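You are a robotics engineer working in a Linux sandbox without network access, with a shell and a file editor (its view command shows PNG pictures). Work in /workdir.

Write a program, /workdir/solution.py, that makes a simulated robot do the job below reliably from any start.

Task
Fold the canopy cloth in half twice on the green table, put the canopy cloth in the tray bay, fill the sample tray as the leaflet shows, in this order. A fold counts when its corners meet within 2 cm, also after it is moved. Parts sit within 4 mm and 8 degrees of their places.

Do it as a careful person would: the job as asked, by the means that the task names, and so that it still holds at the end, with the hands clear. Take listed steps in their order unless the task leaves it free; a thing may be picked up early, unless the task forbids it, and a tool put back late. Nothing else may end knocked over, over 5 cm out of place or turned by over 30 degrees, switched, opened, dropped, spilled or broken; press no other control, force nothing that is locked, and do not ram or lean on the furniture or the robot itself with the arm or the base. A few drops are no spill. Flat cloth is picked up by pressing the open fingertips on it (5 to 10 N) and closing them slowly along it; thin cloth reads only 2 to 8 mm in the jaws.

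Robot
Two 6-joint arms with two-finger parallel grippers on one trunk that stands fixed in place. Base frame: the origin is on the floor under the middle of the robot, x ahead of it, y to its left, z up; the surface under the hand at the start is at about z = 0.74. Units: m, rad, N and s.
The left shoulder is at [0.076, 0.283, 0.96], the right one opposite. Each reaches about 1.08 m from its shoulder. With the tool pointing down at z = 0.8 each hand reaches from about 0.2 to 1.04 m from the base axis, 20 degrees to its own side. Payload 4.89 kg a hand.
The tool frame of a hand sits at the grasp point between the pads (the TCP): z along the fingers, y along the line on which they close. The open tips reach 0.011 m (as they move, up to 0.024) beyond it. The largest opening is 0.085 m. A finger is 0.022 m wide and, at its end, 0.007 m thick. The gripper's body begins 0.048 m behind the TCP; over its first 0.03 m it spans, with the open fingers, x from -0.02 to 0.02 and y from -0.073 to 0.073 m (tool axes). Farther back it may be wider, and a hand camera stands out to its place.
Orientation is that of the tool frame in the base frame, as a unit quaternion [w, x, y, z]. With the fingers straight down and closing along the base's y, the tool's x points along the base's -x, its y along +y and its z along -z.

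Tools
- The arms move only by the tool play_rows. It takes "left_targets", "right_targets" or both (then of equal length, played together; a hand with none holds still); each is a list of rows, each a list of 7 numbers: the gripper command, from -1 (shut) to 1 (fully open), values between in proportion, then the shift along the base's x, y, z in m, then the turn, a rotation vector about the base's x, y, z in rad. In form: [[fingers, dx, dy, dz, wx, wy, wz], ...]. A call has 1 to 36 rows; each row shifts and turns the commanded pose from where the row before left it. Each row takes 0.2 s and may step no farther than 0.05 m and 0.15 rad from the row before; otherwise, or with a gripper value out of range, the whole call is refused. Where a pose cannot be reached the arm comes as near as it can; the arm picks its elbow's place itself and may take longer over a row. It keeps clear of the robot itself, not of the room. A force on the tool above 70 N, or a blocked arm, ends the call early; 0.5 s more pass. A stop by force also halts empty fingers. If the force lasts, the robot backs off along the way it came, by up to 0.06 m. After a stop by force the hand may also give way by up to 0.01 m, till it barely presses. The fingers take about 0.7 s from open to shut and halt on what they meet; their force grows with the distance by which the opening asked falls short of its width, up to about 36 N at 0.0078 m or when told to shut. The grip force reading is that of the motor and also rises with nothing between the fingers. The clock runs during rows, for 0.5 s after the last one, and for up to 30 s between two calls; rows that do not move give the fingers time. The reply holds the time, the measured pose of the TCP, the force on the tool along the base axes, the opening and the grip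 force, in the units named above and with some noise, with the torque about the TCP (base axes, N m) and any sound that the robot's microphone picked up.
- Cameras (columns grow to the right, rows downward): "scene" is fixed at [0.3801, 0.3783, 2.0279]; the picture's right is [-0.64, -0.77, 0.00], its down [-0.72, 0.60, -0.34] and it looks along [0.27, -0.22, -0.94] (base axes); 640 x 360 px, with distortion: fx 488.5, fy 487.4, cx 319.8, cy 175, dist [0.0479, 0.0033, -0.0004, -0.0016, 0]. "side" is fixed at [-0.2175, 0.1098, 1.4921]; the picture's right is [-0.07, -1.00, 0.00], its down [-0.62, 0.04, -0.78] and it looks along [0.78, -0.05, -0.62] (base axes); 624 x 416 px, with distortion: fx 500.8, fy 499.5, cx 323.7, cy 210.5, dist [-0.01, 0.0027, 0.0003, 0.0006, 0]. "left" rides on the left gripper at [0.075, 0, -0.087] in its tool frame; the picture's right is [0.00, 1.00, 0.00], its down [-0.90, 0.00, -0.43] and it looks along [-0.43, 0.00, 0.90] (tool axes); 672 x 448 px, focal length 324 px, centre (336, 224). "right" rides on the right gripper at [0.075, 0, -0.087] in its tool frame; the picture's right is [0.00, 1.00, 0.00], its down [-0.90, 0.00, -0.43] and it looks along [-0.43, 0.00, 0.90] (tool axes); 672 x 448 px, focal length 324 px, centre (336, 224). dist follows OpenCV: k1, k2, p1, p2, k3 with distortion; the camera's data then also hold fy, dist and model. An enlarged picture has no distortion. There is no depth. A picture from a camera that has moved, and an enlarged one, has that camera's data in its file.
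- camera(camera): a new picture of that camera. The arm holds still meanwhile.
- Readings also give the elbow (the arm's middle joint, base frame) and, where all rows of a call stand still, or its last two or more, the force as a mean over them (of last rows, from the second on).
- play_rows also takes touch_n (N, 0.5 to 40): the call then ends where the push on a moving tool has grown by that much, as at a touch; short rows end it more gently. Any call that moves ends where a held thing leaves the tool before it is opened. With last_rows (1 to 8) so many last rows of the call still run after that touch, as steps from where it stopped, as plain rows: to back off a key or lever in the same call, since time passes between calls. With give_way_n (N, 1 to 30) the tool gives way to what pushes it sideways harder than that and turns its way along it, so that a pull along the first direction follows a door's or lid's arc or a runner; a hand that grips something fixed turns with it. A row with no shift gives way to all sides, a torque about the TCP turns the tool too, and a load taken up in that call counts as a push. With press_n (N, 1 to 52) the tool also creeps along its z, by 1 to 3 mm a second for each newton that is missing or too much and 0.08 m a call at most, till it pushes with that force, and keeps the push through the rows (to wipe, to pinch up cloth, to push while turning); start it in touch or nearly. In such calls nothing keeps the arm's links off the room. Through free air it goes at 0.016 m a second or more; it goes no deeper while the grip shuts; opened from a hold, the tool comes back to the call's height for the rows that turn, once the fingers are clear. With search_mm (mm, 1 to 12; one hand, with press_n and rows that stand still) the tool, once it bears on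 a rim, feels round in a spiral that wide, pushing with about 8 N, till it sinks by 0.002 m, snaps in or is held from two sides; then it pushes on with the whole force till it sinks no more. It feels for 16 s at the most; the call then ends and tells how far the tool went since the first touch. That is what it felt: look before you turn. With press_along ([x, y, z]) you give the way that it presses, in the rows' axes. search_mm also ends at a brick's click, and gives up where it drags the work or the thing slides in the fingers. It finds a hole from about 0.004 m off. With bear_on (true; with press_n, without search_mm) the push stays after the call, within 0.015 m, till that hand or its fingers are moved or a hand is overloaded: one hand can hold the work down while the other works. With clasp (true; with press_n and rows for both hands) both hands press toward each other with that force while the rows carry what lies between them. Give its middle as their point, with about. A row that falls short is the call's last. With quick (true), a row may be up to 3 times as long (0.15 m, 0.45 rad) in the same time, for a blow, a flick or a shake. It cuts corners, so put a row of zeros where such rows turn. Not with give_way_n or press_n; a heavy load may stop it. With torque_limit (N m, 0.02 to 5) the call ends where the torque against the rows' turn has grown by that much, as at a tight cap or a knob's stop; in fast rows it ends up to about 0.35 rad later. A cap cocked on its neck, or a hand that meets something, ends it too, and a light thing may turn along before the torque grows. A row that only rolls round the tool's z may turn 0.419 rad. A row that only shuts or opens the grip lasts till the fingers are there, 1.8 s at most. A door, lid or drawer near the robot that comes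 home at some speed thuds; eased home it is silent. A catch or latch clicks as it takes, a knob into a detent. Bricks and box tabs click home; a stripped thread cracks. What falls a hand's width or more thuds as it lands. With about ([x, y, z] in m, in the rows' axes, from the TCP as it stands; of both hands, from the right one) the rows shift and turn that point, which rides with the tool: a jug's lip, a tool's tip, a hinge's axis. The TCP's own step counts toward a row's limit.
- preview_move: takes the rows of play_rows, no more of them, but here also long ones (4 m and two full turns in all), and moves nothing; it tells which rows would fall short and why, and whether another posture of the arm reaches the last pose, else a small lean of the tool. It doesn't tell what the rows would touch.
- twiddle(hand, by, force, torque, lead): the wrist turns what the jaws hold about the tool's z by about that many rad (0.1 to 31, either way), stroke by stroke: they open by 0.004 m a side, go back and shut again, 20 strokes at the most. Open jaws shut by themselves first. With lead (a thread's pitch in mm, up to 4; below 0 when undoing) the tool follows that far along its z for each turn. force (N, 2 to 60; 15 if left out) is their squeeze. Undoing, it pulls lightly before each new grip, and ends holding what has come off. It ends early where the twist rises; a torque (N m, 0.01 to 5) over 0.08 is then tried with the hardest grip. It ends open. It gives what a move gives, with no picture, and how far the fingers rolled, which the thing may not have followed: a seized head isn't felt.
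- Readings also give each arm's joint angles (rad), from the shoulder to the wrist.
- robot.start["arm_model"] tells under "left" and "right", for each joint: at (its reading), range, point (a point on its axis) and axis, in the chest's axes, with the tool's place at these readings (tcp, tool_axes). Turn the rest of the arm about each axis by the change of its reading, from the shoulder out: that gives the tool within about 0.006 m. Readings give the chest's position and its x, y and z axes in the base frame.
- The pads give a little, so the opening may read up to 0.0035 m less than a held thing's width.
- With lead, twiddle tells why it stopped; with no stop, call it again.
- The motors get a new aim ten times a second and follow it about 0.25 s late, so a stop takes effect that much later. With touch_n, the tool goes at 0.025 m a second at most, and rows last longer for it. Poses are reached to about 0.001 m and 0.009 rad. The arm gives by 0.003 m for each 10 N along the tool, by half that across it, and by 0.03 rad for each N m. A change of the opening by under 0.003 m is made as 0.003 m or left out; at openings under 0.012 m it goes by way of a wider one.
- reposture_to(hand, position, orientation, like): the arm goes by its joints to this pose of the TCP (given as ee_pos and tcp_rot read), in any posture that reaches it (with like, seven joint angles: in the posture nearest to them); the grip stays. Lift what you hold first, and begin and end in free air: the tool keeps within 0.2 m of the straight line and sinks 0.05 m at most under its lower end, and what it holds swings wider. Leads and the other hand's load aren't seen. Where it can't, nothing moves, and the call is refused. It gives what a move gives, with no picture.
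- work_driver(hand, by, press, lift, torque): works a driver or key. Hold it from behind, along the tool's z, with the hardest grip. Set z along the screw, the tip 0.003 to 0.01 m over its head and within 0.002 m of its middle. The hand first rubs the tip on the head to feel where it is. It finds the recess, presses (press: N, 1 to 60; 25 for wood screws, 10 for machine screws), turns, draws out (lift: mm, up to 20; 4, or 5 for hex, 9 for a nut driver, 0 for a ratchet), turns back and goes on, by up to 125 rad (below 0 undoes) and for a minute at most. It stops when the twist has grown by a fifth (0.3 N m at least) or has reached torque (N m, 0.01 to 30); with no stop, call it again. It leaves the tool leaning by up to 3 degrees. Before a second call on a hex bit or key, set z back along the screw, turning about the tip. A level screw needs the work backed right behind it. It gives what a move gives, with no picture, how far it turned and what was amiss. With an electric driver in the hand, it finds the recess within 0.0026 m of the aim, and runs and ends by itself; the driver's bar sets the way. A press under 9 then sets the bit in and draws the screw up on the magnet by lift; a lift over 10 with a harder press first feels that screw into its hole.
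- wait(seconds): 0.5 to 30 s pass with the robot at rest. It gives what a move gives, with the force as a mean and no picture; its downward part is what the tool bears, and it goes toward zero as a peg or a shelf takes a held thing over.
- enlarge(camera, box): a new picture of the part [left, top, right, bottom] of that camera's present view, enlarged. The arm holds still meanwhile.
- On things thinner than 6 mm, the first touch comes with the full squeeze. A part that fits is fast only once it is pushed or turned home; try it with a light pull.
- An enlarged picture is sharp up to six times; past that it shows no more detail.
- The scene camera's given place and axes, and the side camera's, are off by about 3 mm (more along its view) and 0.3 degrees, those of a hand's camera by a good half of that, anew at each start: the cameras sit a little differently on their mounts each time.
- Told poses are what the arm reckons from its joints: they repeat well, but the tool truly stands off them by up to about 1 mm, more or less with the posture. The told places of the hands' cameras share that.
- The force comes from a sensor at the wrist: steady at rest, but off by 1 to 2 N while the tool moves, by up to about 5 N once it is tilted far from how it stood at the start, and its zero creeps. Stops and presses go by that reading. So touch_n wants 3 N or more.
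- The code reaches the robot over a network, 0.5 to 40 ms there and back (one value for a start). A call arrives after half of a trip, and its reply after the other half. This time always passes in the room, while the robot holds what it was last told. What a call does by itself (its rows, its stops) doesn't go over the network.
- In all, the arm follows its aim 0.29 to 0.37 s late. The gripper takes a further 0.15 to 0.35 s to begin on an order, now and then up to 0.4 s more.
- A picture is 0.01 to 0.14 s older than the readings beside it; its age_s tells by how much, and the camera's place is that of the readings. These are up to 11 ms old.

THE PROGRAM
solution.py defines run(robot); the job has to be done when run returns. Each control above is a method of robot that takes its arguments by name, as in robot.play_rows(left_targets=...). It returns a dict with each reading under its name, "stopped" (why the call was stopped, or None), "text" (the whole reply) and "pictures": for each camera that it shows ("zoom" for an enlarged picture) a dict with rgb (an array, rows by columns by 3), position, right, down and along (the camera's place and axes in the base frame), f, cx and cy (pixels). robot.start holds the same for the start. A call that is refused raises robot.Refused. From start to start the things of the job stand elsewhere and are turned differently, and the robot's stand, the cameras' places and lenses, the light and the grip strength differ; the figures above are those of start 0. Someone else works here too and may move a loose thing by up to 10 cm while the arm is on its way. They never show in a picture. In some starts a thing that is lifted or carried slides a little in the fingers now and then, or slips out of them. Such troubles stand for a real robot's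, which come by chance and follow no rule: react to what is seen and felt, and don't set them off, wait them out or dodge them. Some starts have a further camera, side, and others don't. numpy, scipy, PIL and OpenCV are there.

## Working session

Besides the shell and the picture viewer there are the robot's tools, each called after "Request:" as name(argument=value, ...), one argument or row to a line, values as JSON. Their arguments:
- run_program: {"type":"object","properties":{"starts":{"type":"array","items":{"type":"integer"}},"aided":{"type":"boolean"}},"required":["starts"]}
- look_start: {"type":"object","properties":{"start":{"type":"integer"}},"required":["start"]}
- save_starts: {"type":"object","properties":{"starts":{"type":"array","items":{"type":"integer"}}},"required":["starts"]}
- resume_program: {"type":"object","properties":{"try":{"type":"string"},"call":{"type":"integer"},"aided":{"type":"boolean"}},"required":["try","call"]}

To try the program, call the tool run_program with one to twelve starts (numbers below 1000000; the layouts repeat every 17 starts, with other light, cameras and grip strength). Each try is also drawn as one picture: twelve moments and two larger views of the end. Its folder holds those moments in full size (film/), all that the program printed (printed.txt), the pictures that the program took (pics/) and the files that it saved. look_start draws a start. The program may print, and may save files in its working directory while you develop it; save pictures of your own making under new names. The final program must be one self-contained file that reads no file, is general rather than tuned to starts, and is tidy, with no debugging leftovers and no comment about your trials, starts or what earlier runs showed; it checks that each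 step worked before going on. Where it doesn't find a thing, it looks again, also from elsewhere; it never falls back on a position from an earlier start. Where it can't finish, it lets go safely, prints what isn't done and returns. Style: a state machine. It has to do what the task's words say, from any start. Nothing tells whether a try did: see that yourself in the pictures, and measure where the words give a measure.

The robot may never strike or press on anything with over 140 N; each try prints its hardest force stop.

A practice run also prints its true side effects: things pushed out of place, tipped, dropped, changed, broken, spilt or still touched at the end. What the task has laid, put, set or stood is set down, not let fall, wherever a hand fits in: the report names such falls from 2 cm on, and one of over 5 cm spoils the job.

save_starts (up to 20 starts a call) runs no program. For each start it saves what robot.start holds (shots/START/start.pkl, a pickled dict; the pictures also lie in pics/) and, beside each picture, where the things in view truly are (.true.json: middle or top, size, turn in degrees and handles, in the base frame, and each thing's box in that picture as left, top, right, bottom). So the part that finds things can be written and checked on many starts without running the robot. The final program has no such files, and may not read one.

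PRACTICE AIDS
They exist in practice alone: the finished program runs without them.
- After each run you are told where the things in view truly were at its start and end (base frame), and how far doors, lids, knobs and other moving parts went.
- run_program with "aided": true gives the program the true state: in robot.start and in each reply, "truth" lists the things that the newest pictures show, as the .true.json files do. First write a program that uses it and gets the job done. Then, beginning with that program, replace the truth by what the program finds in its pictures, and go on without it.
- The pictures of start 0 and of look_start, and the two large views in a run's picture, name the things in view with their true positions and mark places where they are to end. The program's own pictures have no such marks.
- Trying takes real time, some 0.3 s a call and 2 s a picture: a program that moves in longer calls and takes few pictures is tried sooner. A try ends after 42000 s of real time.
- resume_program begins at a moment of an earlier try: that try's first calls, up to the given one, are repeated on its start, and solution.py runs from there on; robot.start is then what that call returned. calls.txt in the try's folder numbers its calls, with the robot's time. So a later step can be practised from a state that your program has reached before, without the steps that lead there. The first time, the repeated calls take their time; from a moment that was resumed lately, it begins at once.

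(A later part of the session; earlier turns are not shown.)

Request:
run_program(
  starts=[510,511,512,513,514,515,516,517,518,521,523,526],
  aided=true,
)

```text
start 510: the program ran to its end; ended at 694 s after 335 calls; force stops 0; side effects: none; picture: runs/042_start510/film.png
truly, at the start (base frame, m): canopy cloth middle [0.931, 0.224, 0.753], its own corners [[0.91, 0.359, 0.752], [0.917, 0.258, 0.741], [0.978, 0.168, 0.741], [1.018, 0.222, 0.75]], 32% lying open; green table top [0.919, 0.156, 0.74], turned -135.0 degrees; tray bay top [0.742, 0.015, 0.745], turned -135.0 degrees; red sample handle middle [0.691, -0.185, 0.779], turned -102.0 degrees; black sample handle middle [0.507, -0.157, 0.779], turned 111.0 degrees; blue sample handle middle [0.427, -0.041, 0.779], turned 53.0 degrees; yellow sample handle middle [0.56, -0.097, 0.779], turned -43.0 degrees; black sample runner middle [0.375, 0.048, 0.762], turned 74.0 degrees; white sample runner middle [0.483, 0.016, 0.762], turned 166.0 degrees; brown sample knob middle [0.313, -0.018, 0.759], turned 105.0 degrees; pink sample knob middle [0.65, -0.121, 0.759], turned -32.0 degrees; brown sample ferrule middle [0.441, 0.044, 0.767], turned 25.0 degrees; gold sample ferrule middle [0.764, -0.296, 0.767], turned -16.0 degrees; silver sample finial middle [0.507, -0.034, 0.755], turned 59.0 degrees; teal sample finial middle [0.649, -0.273, 0.755], turned 65.0 degrees; sample tray middle [0.677, 0.08, 0.752], turned -135.0 degrees
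truly, at the end (base frame, m): canopy cloth middle [0.74, 0.022, 0.749], its own corners [[0.739, 0.103, 0.765], [0.738, 0.114, 0.746], [0.734, 0.116, 0.746], [0.731, 0.119, 0.749]], 26% lying open; green table top [0.919, 0.156, 0.74], turned -135.0 degrees; tray bay top [0.742, 0.015, 0.745], turned -135.0 degrees; red sample handle middle [0.691, -0.185, 0.779], turned -102.0 degrees; black sample handle middle [0.507, -0.157, 0.779], turned 111.0 degrees; blue sample handle middle [0.427, -0.041, 0.779], turned 53.0 degrees; yellow sample handle middle [0.56, -0.097, 0.779], turned -43.0 degrees; black sample runner middle [0.375, 0.048, 0.762], turned 74.0 degrees; white sample runner middle [0.483, 0.016, 0.762], turned 166.0 degrees; brown sample knob middle [0.313, -0.018, 0.759], turned 105.0 degrees; pink sample knob middle [0.65, -0.121, 0.759], turned -32.0 degrees; brown sample ferrule middle [0.441, 0.044, 0.767], turned 25.0 degrees; gold sample ferrule middle [0.764, -0.296, 0.767], turned -16.0 degrees; silver sample finial middle [0.507, -0.034, 0.755], turned 59.0 degrees; teal sample finial middle [0.649, -0.273, 0.755], turned 65.0 degrees; sample tray middle [0.677, 0.08, 0.752], turned -135.0 degrees
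0.32 P2 0.38 s 0.37 s 0.37 P2 0.69 s 0.67 s 0.57 P1 0.30 s 0.30 P1 0.43 s 0.45 P2 0.57 s 0.52 P2 0.91/21,13,17,6 e0 0.93/6,12,17,6 e1 0.93/6,12,16,6 e2 0.98/6,13,3,5 r1 0.97/7,13,3,5 c 0.95/6,14,2,6 o1 0.96/6,13,3,5 b1 0.97/6,8,3,5 SQ-14 0.99/5,8,2,5 fold_once 0.51 [8,11,286] e 0.49 [9,21,280] fold_again 0.26 [7,8,36] e 0.27 [8,8,34] e 0.26 [8,9,39] stow 0.27 [5,7,28] 0.27 [4,5,24]

start 511: the program ran to its end; ended at 494 s after 251 calls; force stops 0; side effects: none; picture: runs/042_start511/film.png
truly, at the start (base frame, m): canopy cloth middle [0.894, 0.279, 0.75], its own corners [[0.94, 0.423, 0.741], [0.911, 0.308, 0.741], [0.862, 0.171, 0.741], [0.956, 0.26, 0.741]], 37% lying open; green table top [0.919, 0.156, 0.74], turned -135.0 degrees; tray bay top [0.742, 0.015, 0.745], turned -135.0 degrees; red sample handle middle [0.708, -0.326, 0.779], turned 13.0 degrees; black sample handle middle [0.495, -0.184, 0.779], turned 140.0 degrees; blue sample handle middle [0.667, -0.123, 0.779], turned 35.0 degrees; yellow sample handle middle [0.576, -0.25, 0.779], turned 110.0 degrees; black sample runner middle [0.432, 0.114, 0.762], turned 174.0 degrees; white sample runner middle [0.371, -0.073, 0.762], turned -55.0 degrees; brown sample knob middle [0.557, -0.134, 0.759], turned -137.0 degrees; pink sample knob middle [0.467, 0.048, 0.759], turned -140.0 degrees; brown sample ferrule middle [0.621, -0.095, 0.767], turned -1.0 degrees; gold sample ferrule middle [0.402, 0.034, 0.767], turned 88.0 degrees; silver sample finial middle [0.547, 0.011, 0.755], turned 144.0 degrees; teal sample finial middle [0.522, -0.085, 0.755], turned -75.0 degrees; sample tray middle [0.677, 0.08, 0.752], turned -135.0 degrees
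truly, at the end (base frame, m): canopy cloth middle [0.745, 0.019, 0.749], its own corners [[0.736, 0.111, 0.759], [0.743, 0.114, 0.746], [0.745, 0.114, 0.746], [0.745, 0.115, 0.75]], 25% lying open; green table top [0.919, 0.156, 0.74], turned -135.0 degrees; tray bay top [0.742, 0.015, 0.745], turned -135.0 degrees; red sample handle middle [0.708, -0.326, 0.779], turned 13.0 degrees; black sample handle middle [0.495, -0.184, 0.779], turned 140.0 degrees; blue sample handle middle [0.667, -0.123, 0.779], turned 35.0 degrees; yellow sample handle middle [0.576, -0.25, 0.779], turned 110.0 degrees; black sample runner middle [0.432, 0.114, 0.762], turned 174.0 degrees; white sample runner middle [0.371, -0.073, 0.762], turned -55.0 degrees; brown sample knob middle [0.557, -0.134, 0.759], turned -137.0 degrees; pink sample knob middle [0.467, 0.048, 0.759], turned -140.0 degrees; brown sample ferrule middle [0.621, -0.095, 0.767], turned -1.0 degrees; gold sample ferrule middle [0.402, 0.034, 0.767], turned 88.0 degrees; silver sample finial middle [0.547, 0.011, 0.755], turned 144.0 degrees; teal sample finial middle [0.522, -0.085, 0.755], turned -75.0 degrees; leaflet middle [0.952, -0.099, 0.873], turned -141.0 degrees
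0.37 P2 0.64 s 0.62 P2 0.96/8,4,39,2 e0 0.96/3,4,34,2 e2 0.98/2,4,18,2 r2 0.99/2,5,13,2 o2 0.99/2,5,11,2 b2 0.99/2,4,13,1 FLIP 0.64 [73,83,301] P2 1.02/1,10,3,4 e1 1.02/1,4,2,4 fold_once 0.52 [2,10,287] e 0.51 [2,12,286] fold_again 0.26 [1,7,19] e 0.27 [1,7,19] stow 0.27 [2,6,17] 0.27 [2,4,16]

start 512: the program ran to its end; ended at 728 s after 443 calls; force stops 0; side effects: none; picture: runs/042_start512/film.png
truly, at the start (base frame, m): canopy cloth middle [0.812, 0.187, 0.758], its own corners [[0.752, 0.297, 0.741], [0.803, 0.202, 0.741], [0.852, 0.158, 0.744], [0.78, 0.227, 0.777]], 22% lying open; green table top [0.94, 0.11, 0.74], turned -90.0 degrees; tray bay top [0.914, -0.115, 0.745], turned -90.0 degrees; red sample handle middle [0.966, -0.293, 0.779], turned 33.0 degrees; black sample handle middle [1.069, -0.321, 0.779], turned 177.0 degrees; blue sample handle middle [0.992, -0.394, 0.779], turned 81.0 degrees; yellow sample handle middle [0.712, -0.414, 0.779], turned 16.0 degrees; black sample runner middle [0.806, -0.362, 0.762], turned 131.0 degrees; white sample runner middle [0.638, -0.364, 0.762], turned -137.0 degrees; brown sample knob middle [0.685, -0.295, 0.759], turned -52.0 degrees; pink sample knob middle [0.755, -0.285, 0.759], turned 39.0 degrees; brown sample ferrule middle [0.883, -0.44, 0.767], turned 124.0 degrees; gold sample ferrule middle [0.872, -0.396, 0.767], turned -61.0 degrees; silver sample finial middle [0.906, -0.305, 0.755], turned 160.0 degrees; teal sample finial middle [0.809, -0.268, 0.755], turned 100.0 degrees; sample tray middle [0.822, -0.115, 0.752], turned -90.0 degrees
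truly, at the end (base frame, m): canopy cloth middle [0.909, -0.109, 0.749], its own corners [[0.837, -0.046, 0.746], [0.846, -0.042, 0.747], [0.841, -0.041, 0.746], [0.844, -0.045, 0.748]], 26% lying open; green table top [0.94, 0.11, 0.74], turned -90.0 degrees; tray bay top [0.914, -0.116, 0.745], turned -90.0 degrees; red sample handle middle [0.799, -0.041, 0.784], turned -180.0 degrees; black sample handle middle [0.798, -0.091, 0.784], turned 179.0 degrees; blue sample handle middle [0.798, -0.141, 0.784], turned -180.0 degrees; yellow sample handle middle [0.798, -0.19, 0.784], turned -180.0 degrees; black sample runner middle [0.739, -0.04, 0.767], turned 177.0 degrees; white sample runner middle [0.739, -0.19, 0.767], turned -92.0 degrees; brown sample knob middle [0.739, -0.09, 0.764], turned -12.0 degrees; pink sample knob middle [0.739, -0.14, 0.764], turned 67.0 degrees; brown sample ferrule middle [0.679, -0.04, 0.772], turned 148.0 degrees; gold sample ferrule middle [0.68, -0.19, 0.772], turned -30.0 degrees; silver sample finial middle [0.679, -0.09, 0.76], turned -146.0 degrees; teal sample finial middle [0.68, -0.141, 0.76], turned 112.0 degrees
0.22 s 0.22 s 0.23 P2 0.51 s 0.46 P2 0.91/2,2,21,2 e2 0.93/2,2,7,2 r2 0.93/2,2,7,2 o2 0.93/2,2,5,1 SQ17 0.98/2,1,4,1 fold_once 0.51 [3,7,284] e 0.50 [3,8,281] fold_again 0.26 [3,5,11] e 0.26 [5,6,11] stow 0.27 [4,4,9] 0.27 [4,5,9]
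survey .pS|.pA.pS|.pS|.pS|.pS|.pS|.pS|.pS|.pS|.pS|.pS|.pS| finish

start 513: the program ran to its end; ended at 539 s after 259 calls; force stops 0; side effects: none; picture: runs/042_start513/film.png
truly, at the start (base frame, m): canopy cloth middle [0.868, 0.273, 0.752], its own corners [[0.827, 0.409, 0.743], [0.867, 0.327, 0.741], [0.903, 0.246, 0.741], [0.921, 0.265, 0.761]], 36% lying open; green table top [0.919, 0.156, 0.74], turned -135.0 degrees; tray bay top [0.742, 0.015, 0.745], turned -135.0 degrees; red sample handle middle [0.436, -0.109, 0.779], turned -149.0 degrees; black sample handle middle [0.537, -0.058, 0.779], turned 105.0 degrees; blue sample handle middle [0.568, -0.255, 0.779], turned -21.0 degrees; yellow sample handle middle [0.533, -0.187, 0.779], turned 52.0 degrees; black sample runner middle [0.779, -0.248, 0.762], turned -97.0 degrees; white sample runner middle [0.529, 0.018, 0.762], turned -133.0 degrees; brown sample knob middle [0.472, -0.025, 0.759], turned -128.0 degrees; pink sample knob middle [0.382, 0.075, 0.759], turned -99.0 degrees; brown sample ferrule middle [0.618, -0.184, 0.767], turned 167.0 degrees; gold sample ferrule middle [0.712, -0.276, 0.767], turned -55.0 degrees; silver sample finial middle [0.639, -0.102, 0.755], turned 86.0 degrees; teal sample finial middle [0.36, 0.016, 0.755], turned -103.0 degrees; sample tray middle [0.677, 0.08, 0.752], turned -135.0 degrees
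truly, at the end (base frame, m): canopy cloth middle [0.745, 0.02, 0.748], its own corners [[0.735, 0.116, 0.752], [0.74, 0.113, 0.753], [0.746, 0.118, 0.746], [0.748, 0.117, 0.749]], 27% lying open; green table top [0.919, 0.156, 0.74], turned -135.0 degrees; tray bay top [0.742, 0.015, 0.745], turned -135.0 degrees; red sample handle middle [0.436, -0.109, 0.779], turned -149.0 degrees; black sample handle middle [0.537, -0.058, 0.779], turned 105.0 degrees; blue sample handle middle [0.568, -0.255, 0.779], turned -21.0 degrees; yellow sample handle middle [0.533, -0.187, 0.779], turned 52.0 degrees; black sample runner middle [0.779, -0.248, 0.762], turned -97.0 degrees; white sample runner middle [0.529, 0.018, 0.762], turned -133.0 degrees; brown sample knob middle [0.472, -0.025, 0.759], turned -128.0 degrees; pink sample knob middle [0.382, 0.075, 0.759], turned -99.0 degrees; brown sample ferrule middle [0.618, -0.184, 0.767], turned 167.0 degrees; gold sample ferrule middle [0.712, -0.276, 0.767], turned -55.0 degrees; silver sample finial middle [0.639, -0.102, 0.755], turned 86.0 degrees; teal sample finial middle [0.36, 0.016, 0.755], turned -103.0 degrees; leaflet middle [0.975, -0.065, 0.873], turned -137.0 degrees
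0.36 s 0.37 P2 0.44 s 0.42 P2 0.47 s 0.48 P2 0.71 s 0.71 s 0.65 P2 0.91/33,3,15,2 e0 0.94/5,3,14,3 e2 0.96/4,3,3,4 SQ14 0.99/4,3,4,2 fold_once 0.52 [6,6,289] e 0.51 [7,10,289] fold_again 0.27 [5,6,16] e 0.27 [5,8,17] stow 0.28 [4,8,15] 0.28 [4,6,13]

start 514: the program ran to its end; ended at 740 s after 460 calls; force stops 0; side effects: none; picture: runs/042_start514/film.png
truly, at the start (base frame, m): canopy cloth middle [0.858, 0.253, 0.755], its own corners [[0.74, 0.301, 0.741], [0.836, 0.264, 0.741], [0.899, 0.257, 0.741], [0.844, 0.281, 0.77]], 27% lying open; green table top [0.94, 0.16, 0.74], turned -90.0 degrees; tray bay top [0.914, -0.065, 0.745], turned -90.0 degrees; red sample handle middle [0.857, -0.322, 0.779], turned -37.0 degrees; black sample handle middle [1.063, -0.157, 0.779], turned 148.0 degrees; blue sample handle middle [0.742, -0.381, 0.779], turned 125.0 degrees; yellow sample handle middle [0.929, -0.382, 0.779], turned -118.0 degrees; black sample runner middle [0.982, -0.219, 0.762], turned 32.0 degrees; white sample runner middle [0.779, -0.315, 0.762], turned -169.0 degrees; brown sample knob middle [0.716, -0.232, 0.759], turned -177.0 degrees; pink sample knob middle [0.665, -0.333, 0.759], turned 16.0 degrees; brown sample ferrule middle [1.042, -0.29, 0.767], turned -124.0 degrees; gold sample ferrule middle [0.769, -0.25, 0.767], turned 169.0 degrees; silver sample finial middle [0.663, -0.227, 0.755], turned 139.0 degrees; teal sample finial middle [0.928, -0.304, 0.755], turned -151.0 degrees; sample tray middle [0.822, -0.065, 0.752], turned -90.0 degrees
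truly, at the end (base frame, m): canopy cloth middle [0.916, -0.061, 0.748], its own corners [[0.845, 0.002, 0.757], [0.852, 0.007, 0.749], [0.848, 0.008, 0.748], [0.854, 0.009, 0.748]], 25% lying open; green table top [0.94, 0.16, 0.74], turned -90.0 degrees; tray bay top [0.914, -0.067, 0.745], turned -89.0 degrees; red sample handle middle [0.798, 0.007, 0.784], turned 180.0 degrees; black sample handle middle [0.798, -0.043, 0.784], turned 180.0 degrees; blue sample handle middle [0.798, -0.094, 0.784], turned 180.0 degrees; yellow sample handle middle [0.799, -0.143, 0.784], turned -179.0 degrees; black sample runner middle [0.739, 0.007, 0.767], turned 93.0 degrees; white sample runner middle [0.741, -0.143, 0.767], turned -179.0 degrees; brown sample knob middle [0.74, -0.044, 0.764], turned -141.0 degrees; pink sample knob middle [0.74, -0.094, 0.764], turned 52.0 degrees; brown sample ferrule middle [0.679, 0.006, 0.772], turned 138.0 degrees; gold sample ferrule middle [0.681, -0.144, 0.772], turned -167.0 degrees; silver sample finial middle [0.68, -0.045, 0.76], turned -165.0 degrees; teal sample finial middle [0.68, -0.095, 0.76], turned -137.0 degrees
0.28 s 0.31 P2 0.48 s 0.48 P2 0.79 s 0.68 P2 0.99/1,4,3,3 SQ-11 1.01/1,3,3,2 fold_once 0.51 [5,15,288] e 0.50 [5,21,285] fold_again 0.26 [5,5,22] e 0.26 [3,5,21] stow 0.28 [2,5,14] 0.28 [4,5,15]
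survey .pS|.pA.pS|.pS|.pS|.pS|.pS|.pS|.pS|.pS|.pSA.pS|.pS|.pS| finish

start 515: the program ran to its end; ended at 873 s after 422 calls; force stops 0; side effects: none; picture: runs/042_start515/film.png
truly, at the start (base frame, m): canopy cloth middle [0.959, 0.318, 0.757], its own corners [[0.966, 0.44, 0.755], [0.948, 0.347, 0.74], [0.988, 0.199, 0.741], [1.022, 0.279, 0.741]], 25% lying open; green table top [0.919, 0.226, 0.74], turned -135.0 degrees; tray bay top [0.742, 0.086, 0.745], turned -135.0 degrees; red sample handle middle [0.66, -0.118, 0.779], turned -19.0 degrees; black sample handle middle [0.615, -0.228, 0.779], turned -118.0 degrees; blue sample handle middle [0.512, -0.061, 0.779], turned 170.0 degrees; yellow sample handle middle [0.813, -0.202, 0.779], turned 166.0 degrees; black sample runner middle [0.685, -0.054, 0.762], turned -63.0 degrees; white sample runner middle [0.337, 0.037, 0.762], turned 76.0 degrees; brown sample knob middle [0.436, 0.164, 0.759], turned 157.0 degrees; pink sample knob middle [0.475, 0.019, 0.759], turned -177.0 degrees; brown sample ferrule middle [0.77, -0.122, 0.767], turned 119.0 degrees; gold sample ferrule middle [0.62, -0.052, 0.767], turned 113.0 degrees; silver sample finial middle [0.557, 0.025, 0.755], turned -83.0 degrees; teal sample finial middle [0.543, 0.08, 0.755], turned -37.0 degrees; sample tray middle [0.677, 0.151, 0.752], turned -135.0 degrees
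truly, at the end (base frame, m): canopy cloth middle [0.743, 0.102, 0.75], its own corners [[0.741, 0.196, 0.746], [0.746, 0.194, 0.752], [0.725, 0.192, 0.756], [0.737, 0.183, 0.768]], 25% lying open; green table top [0.919, 0.226, 0.74], turned -135.0 degrees; tray bay top [0.742, 0.086, 0.745], turned -135.0 degrees; red sample handle middle [0.66, -0.118, 0.779], turned -19.0 degrees; black sample handle middle [0.615, -0.228, 0.779], turned -118.0 degrees; blue sample handle middle [0.512, -0.061, 0.779], turned 170.0 degrees; yellow sample handle middle [0.813, -0.202, 0.779], turned 166.0 degrees; black sample runner middle [0.685, -0.054, 0.762], turned -63.0 degrees; white sample runner middle [0.337, 0.037, 0.762], turned 76.0 degrees; brown sample knob middle [0.436, 0.164, 0.759], turned 157.0 degrees; pink sample knob middle [0.475, 0.019, 0.759], turned -177.0 degrees; brown sample ferrule middle [0.77, -0.122, 0.767], turned 119.0 degrees; gold sample ferrule middle [0.62, -0.052, 0.767], turned 113.0 degrees; silver sample finial middle [0.557, 0.025, 0.755], turned -83.0 degrees; teal sample finial middle [0.543, 0.08, 0.755], turned -37.0 degrees; sample tray middle [0.677, 0.151, 0.752], turned -135.0 degrees
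0.24 s 0.26 P2 0.58 P2 0.36 s 0.39 P2 0.82 s 0.59 P2 0.45 s 0.43 P2 0.94/16,2,18,11 e0 0.92/23,2,18,12 e2 0.93/23,2,18,11 e3 0.93/22,2,18,11 r0 0.97/6,2,16,12 r2 0.98/5,2,17,14 r3 0.98/5,2,16,13 o2 0.98/5,2,16,14 o3 0.98/5,2,16,14 b2 0.98/5,2,18,13 b3 0.97/5,2,17,14 FLIP 0.62 [89,93,294] P2 0.97/13,14,10,6 e0 0.97/14,14,10,6 e1 0.99/13,10,6,5 r0 0.97/13,10,7,6 e2 0.97/13,10,5,5 r1 0.99/12,10,4,5 o0 0.98/12,10,4,5 o1 0.98/12,10,4,5 c 0.96/13,10,4,6 b0 0.97/11,10,4,6 b1 0.97/10,8,4,6 fold_once 0.52 [14,18,289] e 0.51 [15,22,290] e 0.51 [17,22,284] fold_again 0.26 [19,20,36] e 0.26 [17,23,39] stow 0.27 [18,22,38] 0.27 [8,19,26]

start 516: the program ran to its end; ended at 568 s after 278 calls; force stops 0; side effects: none; picture: runs/042_start516/film.png
truly, at the start (base frame, m): canopy cloth middle [0.784, 0.128, 0.756], its own corners [[0.689, 0.229, 0.755], [0.759, 0.154, 0.741], [0.863, 0.103, 0.741], [0.861, 0.182, 0.741]], 30% lying open; green table top [0.94, 0.06, 0.74], turned -90.0 degrees; tray bay top [0.914, -0.165, 0.745], turned -90.0 degrees; red sample handle middle [0.823, -0.316, 0.779], turned 77.0 degrees; black sample handle middle [0.977, -0.372, 0.779], turned 117.0 degrees; blue sample handle middle [1.109, -0.384, 0.779], turned 71.0 degrees; yellow sample handle middle [0.832, -0.481, 0.779], turned 143.0 degrees; black sample runner middle [0.872, -0.379, 0.762], turned -173.0 degrees; white sample runner middle [0.626, -0.341, 0.762], turned 176.0 degrees; brown sample knob middle [0.725, -0.351, 0.759], turned 71.0 degrees; pink sample knob middle [1.009, -0.441, 0.759], turned 51.0 degrees; brown sample ferrule middle [0.643, -0.446, 0.767], turned 158.0 degrees; gold sample ferrule middle [0.762, -0.453, 0.767], turned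 -124.0 degrees; silver sample finial middle [0.788, -0.394, 0.755], turned 73.0 degrees; teal sample finial middle [1.04, -0.328, 0.755], turned -17.0 degrees; sample tray middle [0.822, -0.165, 0.752], turned -90.0 degrees
truly, at the end (base frame, m): canopy cloth middle [0.914, -0.161, 0.748], its own corners [[0.853, -0.089, 0.746], [0.846, -0.091, 0.746], [0.842, -0.095, 0.748], [0.856, -0.092, 0.754]], 26% lying open; green table top [0.94, 0.06, 0.74], turned -90.0 degrees; tray bay top [0.914, -0.165, 0.745], turned -90.0 degrees; red sample handle middle [0.823, -0.316, 0.779], turned 77.0 degrees; black sample handle middle [0.977, -0.372, 0.779], turned 117.0 degrees; blue sample handle middle [1.109, -0.384, 0.779], turned 71.0 degrees; yellow sample handle middle [0.832, -0.481, 0.779], turned 143.0 degrees; black sample runner middle [0.872, -0.379, 0.762], turned -173.0 degrees; white sample runner middle [0.626, -0.341, 0.762], turned 176.0 degrees; brown sample knob middle [0.725, -0.351, 0.759], turned 71.0 degrees; pink sample knob middle [1.009, -0.441, 0.759], turned 51.0 degrees; brown sample ferrule middle [0.643, -0.446, 0.767], turned 158.0 degrees; gold sample ferrule middle [0.762, -0.453, 0.767], turned -124.0 degrees; silver sample finial middle [0.788, -0.394, 0.755], turned 73.0 degrees; teal sample finial middle [1.04, -0.328, 0.755], turned -17.0 degrees; sample tray middle [0.822, -0.165, 0.752], turned -90.0 degrees
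0.29 s 0.32 s 0.36 P2 0.78 s 0.66 s 0.57 miss 0.59 P2 1.00/3,2,4,10 e3 0.99/3,2,3,7 r3 0.99/3,1,4,8 o3 1.00/3,2,4,8 b3 1.00/3,1,3,10 FLIP 0.63 [69,72,289] P2 1.01/7,3,2,4 e0 1.00/7,2,2,4 r0 1.00/7,3,2,4 o0 1.00/6,3,3,4 fold_once 0.51 [3,6,281] e 0.50 [4,6,277] fold_again 0.26 [3,6,23] e 0.25 [3,6,26] stow 0.26 [5,6,17] 0.26 [6,7,16]

start 517: the program ran to its end; ended at 485 s after 244 calls; force stops 0; side effects: none; picture: runs/042_start517/film.png
truly, at the start (base frame, m): canopy cloth middle [0.867, 0.306, 0.755], its own corners [[0.902, 0.443, 0.752], [0.865, 0.335, 0.741], [0.891, 0.23, 0.741], [0.977, 0.305, 0.741]], 32% lying open; green table top [0.919, 0.156, 0.74], turned -135.0 degrees; tray bay top [0.742, 0.015, 0.745], turned -135.0 degrees; red sample handle middle [0.583, -0.14, 0.779], turned 33.0 degrees; black sample handle middle [0.636, -0.096, 0.779], turned -8.0 degrees; blue sample handle middle [0.667, -0.209, 0.779], turned 162.0 degrees; yellow sample handle middle [0.746, -0.257, 0.779], turned 125.0 degrees; black sample runner middle [0.532, -0.21, 0.762], turned 45.0 degrees; white sample runner middle [0.423, 0.084, 0.762], turned 35.0 degrees; brown sample knob middle [0.376, 0.043, 0.759], turned 165.0 degrees; pink sample knob middle [0.449, -0.109, 0.759], turned -178.0 degrees; brown sample ferrule middle [0.528, -0.104, 0.767], turned -115.0 degrees; gold sample ferrule middle [0.548, -0.023, 0.767], turned 74.0 degrees; silver sample finial middle [0.387, -0.033, 0.755], turned 16.0 degrees; teal sample finial middle [0.505, 0.055, 0.755], turned -88.0 degrees; sample tray middle [0.677, 0.08, 0.752], turned -135.0 degrees
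truly, at the end (base frame, m): canopy cloth middle [0.744, 0.019, 0.749], its own corners [[0.743, 0.113, 0.746], [0.736, 0.117, 0.746], [0.749, 0.115, 0.75], [0.74, 0.094, 0.758]], 26% lying open; green table top [0.919, 0.156, 0.74], turned -135.0 degrees; tray bay top [0.742, 0.015, 0.745], turned -135.0 degrees; red sample handle middle [0.583, -0.14, 0.779], turned 33.0 degrees; black sample handle middle [0.636, -0.096, 0.779], turned -8.0 degrees; blue sample handle middle [0.667, -0.209, 0.779], turned 162.0 degrees; yellow sample handle middle [0.746, -0.257, 0.779], turned 125.0 degrees; black sample runner middle [0.532, -0.21, 0.762], turned 45.0 degrees; white sample runner middle [0.423, 0.084, 0.762], turned 35.0 degrees; brown sample knob middle [0.376, 0.043, 0.759], turned 165.0 degrees; pink sample knob middle [0.449, -0.109, 0.759], turned -178.0 degrees; brown sample ferrule middle [0.528, -0.104, 0.767], turned -115.0 degrees; gold sample ferrule middle [0.548, -0.023, 0.767], turned 74.0 degrees; silver sample finial middle [0.387, -0.033, 0.755], turned 16.0 degrees; teal sample finial middle [0.505, 0.055, 0.755], turned -88.0 degrees; leaflet middle [0.962, -0.073, 0.873], turned -136.0 degrees
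0.31 P2 0.71 s 0.71 miss 0.73 P2 0.96/5,4,9,15 e2 0.97/5,4,4,16 e3 0.97/5,4,4,15 r3 0.98/5,4,5,12 o3 0.98/5,4,5,12 b3 0.98/5,4,5,15 FLIP 0.63 [67,79,284] P2 0.98/10,2,6,3 e0 0.99/6,2,4,4 fold_once 0.49 [3,23,278] e 0.49 [4,21,279] fold_again 0.26 [5,14,36] e 0.25 [5,17,39] stow 0.27 [7,11,35] 0.26 [7,8,26]

start 518: the program ran to its end; ended at 722 s after 333 calls; force stops 0; side effects: none; picture: runs/042_start518/film.png
truly, at the start (base frame, m): canopy cloth middle [0.855, 0.336, 0.754], its own corners [[0.868, 0.47, 0.755], [0.853, 0.372, 0.741], [0.878, 0.284, 0.741], [0.919, 0.327, 0.755]], 29% lying open; green table top [0.919, 0.156, 0.74], turned -135.0 degrees; tray bay top [0.742, 0.015, 0.745], turned -135.0 degrees; red sample handle middle [0.655, -0.324, 0.779], turned 114.0 degrees; black sample handle middle [0.508, -0.145, 0.779], turned -13.0 degrees; blue sample handle middle [0.468, -0.042, 0.779], turned 61.0 degrees; yellow sample handle middle [0.598, -0.061, 0.779], turned 39.0 degrees; black sample runner middle [0.548, 0.004, 0.762], turned -20.0 degrees; white sample runner middle [0.448, 0.106, 0.762], turned -155.0 degrees; brown sample knob middle [0.417, 0.032, 0.759], turned 147.0 degrees; pink sample knob middle [0.638, -0.147, 0.759], turned -177.0 degrees; brown sample ferrule middle [0.351, 0.026, 0.767], turned -139.0 degrees; gold sample ferrule middle [0.4, -0.088, 0.767], turned 138.0 degrees; silver sample finial middle [0.43, -0.128, 0.755], turned -17.0 degrees; teal sample finial middle [0.56, -0.109, 0.755], turned 6.0 degrees; sample tray middle [0.677, 0.08, 0.752], turned -135.0 degrees
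truly, at the end (base frame, m): canopy cloth middle [0.744, 0.018, 0.749], its own corners [[0.739, 0.108, 0.752], [0.747, 0.115, 0.749], [0.739, 0.116, 0.75], [0.748, 0.113, 0.746]], 25% lying open; green table top [0.919, 0.156, 0.74], turned -135.0 degrees; tray bay top [0.742, 0.015, 0.745], turned -135.0 degrees; red sample handle middle [0.655, -0.324, 0.779], turned 114.0 degrees; black sample handle middle [0.508, -0.145, 0.779], turned -13.0 degrees; blue sample handle middle [0.468, -0.042, 0.779], turned 61.0 degrees; yellow sample handle middle [0.598, -0.061, 0.779], turned 39.0 degrees; black sample runner middle [0.548, 0.004, 0.762], turned -20.0 degrees; white sample runner middle [0.448, 0.106, 0.762], turned -155.0 degrees; brown sample knob middle [0.417, 0.032, 0.759], turned 147.0 degrees; pink sample knob middle [0.638, -0.147, 0.759], turned -177.0 degrees; brown sample ferrule middle [0.351, 0.026, 0.767], turned -139.0 degrees; gold sample ferrule middle [0.4, -0.088, 0.767], turned 138.0 degrees; silver sample finial middle [0.43, -0.128, 0.755], turned -17.0 degrees; teal sample finial middle [0.56, -0.109, 0.755], turned 6.0 degrees; leaflet middle [0.91, -0.154, 0.873], turned -132.0 degrees
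0.28 P2 0.37 s 0.37 s 0.37 P1 0.48 s 0.50 P2 0.78 s 0.56 s 0.58 P2 0.49 s 0.54 P2 0.85/6,9,54,19 s 0.65 P2 0.63 s 0.58 P2 0.97/8,10,11,2 e0 0.99/3,11,9,2 e1 0.97/3,8,7,2 e2 0.99/3,9,3,2 r1 0.99/3,8,3,2 o1 0.98/2,8,3,3 c 0.97/3,7,3,2 b1 0.97/3,7,3,2 fold_once 0.51 [13,20,283] e 0.50 [13,20,283] fold_again 0.26 [2,8,19] e 0.26 [2,10,20] stow 0.27 [5,7,16] 0.27 [4,8,12]

start 521: the program ran to its end; ended at 550 s after 265 calls; force stops 0; side effects: none; picture: runs/042_start521/film.png
truly, at the start (base frame, m): canopy cloth middle [0.814, 0.281, 0.756], its own corners [[0.702, 0.324, 0.755], [0.779, 0.284, 0.741], [0.927, 0.243, 0.741], [0.862, 0.366, 0.741]], 29% lying open; green table top [0.94, 0.16, 0.74], turned -90.0 degrees; tray bay top [0.914, -0.065, 0.745], turned -90.0 degrees; red sample handle middle [0.827, -0.284, 0.779], turned -22.0 degrees; black sample handle middle [0.847, -0.395, 0.779], turned -105.0 degrees; blue sample handle middle [1.041, -0.316, 0.779], turned 147.0 degrees; yellow sample handle middle [0.737, -0.295, 0.779], turned 110.0 degrees; black sample runner middle [0.651, -0.222, 0.762], turned -122.0 degrees; white sample runner middle [0.69, -0.394, 0.762], turned -132.0 degrees; brown sample knob middle [0.743, -0.212, 0.759], turned 147.0 degrees; pink sample knob middle [0.763, -0.361, 0.759], turned 59.0 degrees; brown sample ferrule middle [1.084, -0.157, 0.767], turned 42.0 degrees; gold sample ferrule middle [0.89, -0.323, 0.767], turned 150.0 degrees; silver sample finial middle [0.972, -0.262, 0.755], turned 139.0 degrees; teal sample finial middle [0.947, -0.322, 0.755], turned -58.0 degrees; sample tray middle [0.822, -0.065, 0.752], turned -90.0 degrees
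truly, at the end (base frame, m): canopy cloth middle [0.908, -0.059, 0.748], its own corners [[0.844, 0.01, 0.746], [0.84, 0.007, 0.746], [0.835, 0.003, 0.751], [0.84, 0.004, 0.753]], 26% lying open; green table top [0.94, 0.16, 0.74], turned -90.0 degrees; tray bay top [0.914, -0.065, 0.745], turned -90.0 degrees; red sample handle middle [0.827, -0.284, 0.779], turned -22.0 degrees; black sample handle middle [0.847, -0.395, 0.779], turned -105.0 degrees; blue sample handle middle [1.041, -0.316, 0.779], turned 147.0 degrees; yellow sample handle middle [0.737, -0.295, 0.779], turned 110.0 degrees; black sample runner middle [0.651, -0.222, 0.762], turned -122.0 degrees; white sample runner middle [0.69, -0.394, 0.762], turned -132.0 degrees; brown sample knob middle [0.743, -0.212, 0.759], turned 147.0 degrees; pink sample knob middle [0.763, -0.361, 0.759], turned 59.0 degrees; brown sample ferrule middle [1.084, -0.157, 0.767], turned 42.0 degrees; gold sample ferrule middle [0.89, -0.323, 0.767], turned 150.0 degrees; silver sample finial middle [0.972, -0.262, 0.755], turned 139.0 degrees; teal sample finial middle [0.947, -0.322, 0.755], turned -58.0 degrees; sample tray middle [0.822, -0.065, 0.752], turned -90.0 degrees
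0.28 s 0.32 P2 0.60 s 0.52 P2 0.97/12,7,3,12 e0 0.98/9,5,2,12 e3 0.98/9,7,2,9 e1 0.99/9,3,2,9 r0 1.00/9,3,1,10 r3 0.99/9,4,2,8 o0 1.00/9,3,2,9 o3 1.00/9,3,1,8 b0 0.99/7,3,2,8 b3 0.97/7,4,3,11 FLIP 0.62 [69,69,286] P2 1.01/8,2,3,5 e0 1.01/6,2,2,5 fold_once 0.51 [2,4,278] e 0.48 [1,4,275] fold_again 0.27 [3,3,13] e 0.26 [2,4,9] stow 0.27 [2,7,12] 0.27 [5,5,12]

start 523: the program ran to its end; ended at 1010 s after 482 calls; force stops 0; side effects: none; picture: runs/042_start523/film.png
truly, at the start (base frame, m): canopy cloth middle [0.786, 0.164, 0.755], its own corners [[0.693, 0.246, 0.75], [0.749, 0.184, 0.741], [0.86, 0.074, 0.741], [0.874, 0.23, 0.741]], 30% lying open; green table top [0.94, 0.11, 0.74], turned -90.0 degrees; tray bay top [0.914, -0.115, 0.745], turned -90.0 degrees; red sample handle middle [1.101, -0.28, 0.779], turned 7.0 degrees; black sample handle middle [0.761, -0.376, 0.779], turned -84.0 degrees; blue sample handle middle [0.839, -0.284, 0.779], turned -156.0 degrees; yellow sample handle middle [0.946, -0.316, 0.779], turned 156.0 degrees; black sample runner middle [0.92, -0.416, 0.762], turned 129.0 degrees; white sample runner middle [0.64, -0.269, 0.762], turned 38.0 degrees; brown sample knob middle [0.647, -0.419, 0.759], turned 22.0 degrees; pink sample knob middle [1.031, -0.316, 0.759], turned 139.0 degrees; brown sample ferrule middle [0.866, -0.45, 0.767], turned -27.0 degrees; gold sample ferrule middle [0.767, -0.454, 0.767], turned 173.0 degrees; silver sample finial middle [0.703, -0.287, 0.755], turned 145.0 degrees; teal sample finial middle [0.848, -0.367, 0.755], turned 15.0 degrees; sample tray middle [0.822, -0.115, 0.752], turned -90.0 degrees
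truly, at the end (base frame, m): canopy cloth middle [0.914, -0.11, 0.749], its own corners [[0.856, -0.041, 0.753], [0.854, -0.056, 0.745], [0.863, -0.031, 0.759], [0.854, -0.052, 0.766]], 27% lying open; green table top [0.94, 0.11, 0.74], turned -90.0 degrees; tray bay top [0.914, -0.115, 0.745], turned -90.0 degrees; red sample handle middle [1.101, -0.28, 0.779], turned 7.0 degrees; black sample handle middle [0.761, -0.376, 0.779], turned -84.0 degrees; blue sample handle middle [0.839, -0.284, 0.779], turned -156.0 degrees; yellow sample handle middle [0.946, -0.316, 0.779], turned 156.0 degrees; black sample runner middle [0.92, -0.416, 0.762], turned 129.0 degrees; white sample runner middle [0.64, -0.269, 0.762], turned 38.0 degrees; brown sample knob middle [0.647, -0.419, 0.759], turned 22.0 degrees; pink sample knob middle [1.031, -0.316, 0.759], turned 139.0 degrees; brown sample ferrule middle [0.866, -0.45, 0.767], turned -27.0 degrees; gold sample ferrule middle [0.767, -0.454, 0.767], turned 173.0 degrees; silver sample finial middle [0.703, -0.287, 0.755], turned 145.0 degrees; teal sample finial middle [0.848, -0.367, 0.755], turned 15.0 degrees; sample tray middle [0.822, -0.115, 0.752], turned -90.0 degrees
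0.29 s 0.43 s 0.47 P1 0.52 s 0.55 P2 0.74 s 0.68 P2 0.98/18,8,17,10 e0 0.99/13,8,18,11 e1 0.99/13,3,17,10 e2 0.99/13,3,17,11 e3 0.99/12,3,17,11 r0 0.99/11,3,16,11 r2 1.00/11,3,16,11 r3 0.99/10,3,16,11 o0 0.99/10,3,16,11 o2 1.00/11,3,17,11 o3 1.00/11,3,17,11 b0 1.00/10,3,17,11 b2 1.00/10,3,16,11 b3 1.00/10,3,17,11 FLIP 0.63 [83,87,299] P2 1.00/12,14,3,18 e0 1.00/12,13,3,18 e1 1.00/11,10,3,17 e3 1.00/12,10,4,17 r0 1.00/12,10,3,17 c 0.99/12,10,4,17 r1 1.01/12,6,4,16 r3 1.01/12,6,3,16 o0 1.00/12,6,3,17 o3 1.01/11,6,3,16 b0 1.00/11,6,3,16 b3 1.00/11,6,3,16 FLIP 0.63 [75,96,282] P2 1.00/16,1,4,10 e0 1.00/13,1,4,9 e3 1.00/13,1,4,7 r0 1.01/11,1,4,8 r3 1.01/11,1,4,7 o0 1.01/10,1,4,7 o3 1.01/10,1,3,7 b0 1.01/9,1,3,7 b3 1.01/9,1,3,10 fold_once 0.51 [9,14,284] e 0.49 [9,13,278] fold_again 0.26 [4,13,32] e 0.26 [3,16,35] stow 0.26 [4,13,32] 0.29 [14,17,30]

start 526: the program ran to its end; ended at 778 s after 368 calls; force stops 0; side effects: none; picture: runs/042_start526/film.png
truly, at the start (base frame, m): canopy cloth middle [0.856, 0.357, 0.768], its own corners [[0.902, 0.456, 0.741], [0.872, 0.356, 0.741], [0.859, 0.284, 0.758], [0.848, 0.375, 0.768]], 18% lying open; green table top [0.919, 0.156, 0.74], turned -135.0 degrees; tray bay top [0.742, 0.015, 0.745], turned -135.0 degrees; red sample handle middle [0.714, -0.298, 0.779], turned -30.0 degrees; black sample handle middle [0.761, -0.237, 0.779], turned -44.0 degrees; blue sample handle middle [0.596, -0.11, 0.779], turned 130.0 degrees; yellow sample handle middle [0.494, -0.04, 0.779], turned 11.0 degrees; black sample runner middle [0.446, -0.111, 0.762], turned 22.0 degrees; white sample runner middle [0.437, 0.074, 0.762], turned 102.0 degrees; brown sample knob middle [0.382, -0.059, 0.759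], turned -112.0 degrees; pink sample knob middle [0.678, -0.223, 0.759], turned -121.0 degrees; brown sample ferrule middle [0.529, 0.011, 0.767], turned 102.0 degrees; gold sample ferrule middle [0.491, -0.136, 0.767], turned -121.0 degrees; silver sample finial middle [0.661, -0.154, 0.755], turned 119.0 degrees; teal sample finial middle [0.548, -0.22, 0.755], turned -91.0 degrees; sample tray middle [0.677, 0.08, 0.752], turned -135.0 degrees
truly, at the end (base frame, m): canopy cloth middle [0.748, 0.017, 0.749], its own corners [[0.75, 0.115, 0.746], [0.745, 0.116, 0.751], [0.735, 0.106, 0.755], [0.74, 0.103, 0.756]], 26% lying open; green table top [0.919, 0.156, 0.74], turned -135.0 degrees; tray bay top [0.742, 0.015, 0.745], turned -135.0 degrees; red sample handle middle [0.714, -0.298, 0.779], turned -30.0 degrees; black sample handle middle [0.761, -0.237, 0.779], turned -44.0 degrees; blue sample handle middle [0.596, -0.11, 0.779], turned 130.0 degrees; yellow sample handle middle [0.494, -0.04, 0.779], turned 11.0 degrees; black sample runner middle [0.446, -0.111, 0.762], turned 22.0 degrees; white sample runner middle [0.437, 0.074, 0.762], turned 102.0 degrees; brown sample knob middle [0.382, -0.059, 0.759], turned -112.0 degrees; pink sample knob middle [0.678, -0.223, 0.759], turned -121.0 degrees; brown sample ferrule middle [0.529, 0.011, 0.767], turned 102.0 degrees; gold sample ferrule middle [0.491, -0.136, 0.767], turned -121.0 degrees; silver sample finial middle [0.661, -0.154, 0.755], turned 119.0 degrees; teal sample finial middle [0.548, -0.22, 0.755], turned -91.0 degrees; leaflet middle [0.969, -0.078, 0.873], turned -133.0 degrees
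0.17 s 0.22 s 0.23 P1 0.31 s 0.32 P2 0.52 s 0.56 P2 0.98/17,1,4,6 e0 0.97/12,1,3,6 r0 0.97/13,1,3,6 o0 0.98/12,1,4,6 b0 0.97/14,1,4,6 FLIP 0.62 [71,75,284] P2 0.99/3,2,6,15 e3 0.99/3,2,6,7 r3 0.99/3,2,6,7 o3 0.99/3,3,6,6 SQ-12 1.01/2,1,4,5 fold_once 0.92/3,3,5,5 s 0.76 P2 0.98/12,3,4,5 e0 0.98/7,3,4,5 r0 0.98/8,3,4,5 o0 0.98/8,2,4,5 b0 0.98/8,2,4,5 SQ13 1.00/8,3,4,5 fold_once 0.51 [5,12,284] e 0.48 [6,14,283] fold_again 0.26 [8,12,23] e 0.26 [8,9,24] stow 0.28 [7,12,21] 0.28 [6,7,20]
```

```bash
cd /workdir && cp -r src src_042 && python pk.py '042*' && python f1.py '042*' && cat pk.py f1.py
```

```text
042_start510
   fold_again-inspect_pac   0,  3,  6    -1,  9, 10   -14,-11, 31   max 35 xy 23 sides [143. 142. 139. 143.] 
   bring_to_edge-inspect_   0,  5,  6    -1, 11, 10   -14, -1, 31   max 34 xy 17 sides [140. 147. 144. 143.] 
   bring_to_edge-inspect_   0,  7,  6     0, 14,  9   -12,  3, 37   max 39 xy 16 sides [139. 144. 144. 143.] 
   stow-inspect_bay        -2,  4,  2     0,  8,  7   -10, -5, 26   max 28 xy 16 sides [143. 148. 146. 144.] 
   stow-inspect_bay        -2,  5,  0    -2,  9,  3    -7, -8, 19   max 23 xy 17 sides [143. 148. 146. 143.] 
042_start511
   fold_again-inspect_pac   1, -1,  0    -1,  4,  6    -9,  8, 14   max 19 xy 13 sides [143. 145. 140. 143.] 
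   bring_to_edge-inspect_   0,  0,  1     0,  5,  6    -9,  9, 14   max 18 xy 12 sides [140. 147. 144. 143.] 
   stow-inspect_bay         2, -2,  0     2,  0,  6    -7,  2, 14   max 17 xy 9 sides [144. 145. 145. 142.] 
   stow-inspect_bay         2, -2,  0     3, -1,  4    -7,  3, 13   max 16 xy 10 sides [145. 146. 145. 143.] 
042_start512
   fold_again-inspect_pac  -2, -2,  2    -5,  8,  0    -4,  4,  3   max 10 xy 10 sides [141. 141. 141. 143.] 
   bring_to_edge-inspect_  -2, -2,  4    -5,  8,  0    -5,  5,  5   max 11 xy 10 sides [140. 145. 142. 146.] 
   stow-inspect_bay         0, -6,  1    -4,  3,  0    -3, -3,  3   max 9 xy 9 sides [143. 144. 143. 149.] 
   stow-inspect_bay        -1, -5,  1    -5,  4,  0    -4, -2,  2   max 9 xy 9 sides [142. 142. 144. 151.] 
042_start513
   fold_again-inspect_pac   1, -5,  0   -11,  7,  4   -10,  2,  8   max 17 xy 16 sides [146. 145. 146. 141.] 
   bring_to_edge-inspect_  -1, -5,  1   -12,  8,  2   -12,  3,  8   max 17 xy 17 sides [148. 138. 144. 147.] 
   stow-inspect_bay         0, -3,  3   -11,  6,  7   -10, -1, 11   max 14 xy 14 sides [150. 141. 148. 150.] 
   stow-inspect_bay         0, -2,  3   -10,  7,  6    -8,  1,  7   max 13 xy 13 sides [151. 141. 147. 150.] 
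042_start514
   fold_again-inspect_pac   0,  5,  1    -4,  3,  2   -10, 11, 16   max 21 xy 14 sides [144. 141. 143. 141.] 
   bring_to_edge-inspect_  -1,  5, -1    -4,  4,  0   -10, 14, 12   max 20 xy 17 sides [142. 140. 144. 142.] 
   stow-inspect_bay        -1,  5,  0    -2, -1,  1    -6,  7, 10   max 13 xy 9 sides [145. 152. 148. 144.] 
   stow-inspect_bay        -1,  6,  0    -3,  2,  1    -7,  9,  9   max 14 xy 11 sides [146. 150. 147. 148.] 
042_start515
   fold_again-inspect_pac   9,-12, 12    -8,  5, 18   -12,-17, 30   max 36 xy 24 sides [145. 149. 137. 139.] 
   bring_to_edge-inspect_   7, -8, 14   -10,  9, 18   -16,-12, 33   max 38 xy 24 sides [138. 139. 146. 147.] 
   stow-inspect_bay        13,-12, 13    -4,  3, 17   -11,-22, 29   max 38 xy 26 sides [140. 148. 149. 145.] 
   stow-inspect_bay         3, -5,  6   -14,  8, 10   -12, -7, 22   max 26 xy 21 sides [140. 141. 151. 146.] 
042_start516
   fold_again-inspect_pac   1, -3,  1    -4,  1,  5    -4,-13, 19   max 23 xy 14 sides [142. 136. 142. 143.] 
   bring_to_edge-inspect_   1, -1,  3    -4,  4,  3    -5, -4, 25   max 25 xy 8 sides [140. 138. 143. 136.] 
   stow-inspect_bay         0,  5,  1    -4,  9,  3    -2, -6, 11   max 17 xy 15 sides [143. 139. 143. 144.] 
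   stow-inspect_bay        -2,  7,  0    -6, 11,  2    -3, -3,  8   max 15 xy 14 sides [145. 139. 142. 145.] 
042_start517
   fold_again-inspect_pac   0,  5,  2     6, -6, 11   -16,-19, 23   max 35 xy 28 sides [139. 138. 146. 143.] 
   bring_to_edge-inspect_  -2,  4, -1     5, -1, 16   -18,-13, 30   max 38 xy 25 sides [144. 140. 141. 136.] 
   stow-inspect_bay        -2,  7,  1     5, -5,  9   -16,-17, 22   max 34 xy 27 sides [130. 145. 147. 144.] 
   stow-inspect_bay        -2,  7,  0     6, -3,  4   -16,-12, 12   max 26 xy 23 sides [133. 143. 143. 144.] 
042_start518
   fold_again-inspect_pac  -3,  7,  5    -1,  6,  5   -14,  6, 12   max 19 xy 15 sides [145. 142. 140. 145.] 
   bring_to_edge-inspect_  -2,  9,  5     0,  8,  5   -12,  9, 13   max 19 xy 15 sides [141. 146. 144. 140.] 
   stow-inspect_bay        -4,  9,  5     0,  3,  4   -12,  2, 11   max 16 xy 12 sides [141. 144. 142. 148.] 
   stow-inspect_bay        -4,  9,  4     1,  2,  3   -10,  3,  6   max 12 xy 11 sides [142. 144. 143. 148.] 
042_start521
   fold_again-inspect_pac  -3,  1,  0    -6,  7,  9    -7,  4, 10   max 12 xy 9 sides [141. 142. 144. 146.] 
   bring_to_edge-inspect_  -2,  0,  1    -4,  6,  4    -5,  3,  7   max 9 xy 7 sides [143. 145. 142. 142.] 
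   stow-inspect_bay        -2,  1,  1    -6,  6,  9    -5, -1, 11   max 12 xy 8 sides [147. 144. 144. 141.] 
   stow-inspect_bay        -3,  4,  0    -7,  9,  5    -6,  4,  7   max 12 xy 11 sides [147. 144. 145. 143.] 
042_start523
   fold_again-inspect_pac   6, 10,  6     2,  4, 29     1,  7, 31   max 31 xy 11 sides [142. 143. 142. 145.] 
   bring_to_edge-inspect_   5, 12,  8    -1,  9, 31    -2, 11, 33   max 34 xy 13 sides [141. 145. 141. 145.] 
   stow-inspect_bay         7,  7,  8     1, -2, 29     0,  0, 32   max 32 xy 10 sides [141. 147. 146. 139.] 
   stow-inspect_bay        15, -2,  8     4,  0, 21    25, -9, 14   max 30 xy 26 sides [159. 145. 146. 152.] 
042_start526
   fold_again-inspect_pac   1, -6, 10   -15,  0, 15   -13, -8, 17   max 22 xy 17 sides [145. 137. 143. 147.] 
   bring_to_edge-inspect_   0, -3,  9   -17,  3, 17   -14, -4, 18   max 24 xy 18 sides [144. 142. 144. 137.] 
   stow-inspect_bay         2, -2, 12   -13, -2, 13   -11, -9, 15   max 20 xy 15 sides [151. 152. 145. 137.] 
   stow-inspect_bay        -2,  4,  5   -17,  4,  9   -15, -2, 10   max 19 xy 17 sides [150. 152. 146. 138.] 
fold_again-inspect_pac      0.9,  0.2,  3.8   -4.0,  4.0,  9.5   -9.3, -2.2, 17.8  12
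bring_to_edge-inspect_      0.2,  1.8,  4.3   -4.1,  6.8,  9.3  -10.3,  1.8, 20.5  13
stow-inspect_bay            0.7,  1.6,  3.1   -3.6,  3.3,  7.2   -6.8, -3.2, 13.5  24Traceback (most recent call last):
  File "/workdir/f1.py", line 15, in <module>
    print(f[5:17],'slant%5.2f'%np.arctan2(u[1],u[0]),'lean %.1f %.1f'%tuple(lean),'w',*W,'err %3d %3d'%(((T['l']-ml)@R.T)[1],((T['r']-ml)@R.T)[1]),'| draw L %3d %3d R %3d %3d'%(D[0,1],-D[3,1],D[1,1],-D[2,1]),'| shear %3d %3d > %3d %3d'%(sh+sq),'| strip L %3d,%3d R %3d,%3d'%(*(S[3]-S[0]),*(S[2]-S[1])))
                                                                                                                               ~^^^^^
KeyError: 'r'
```

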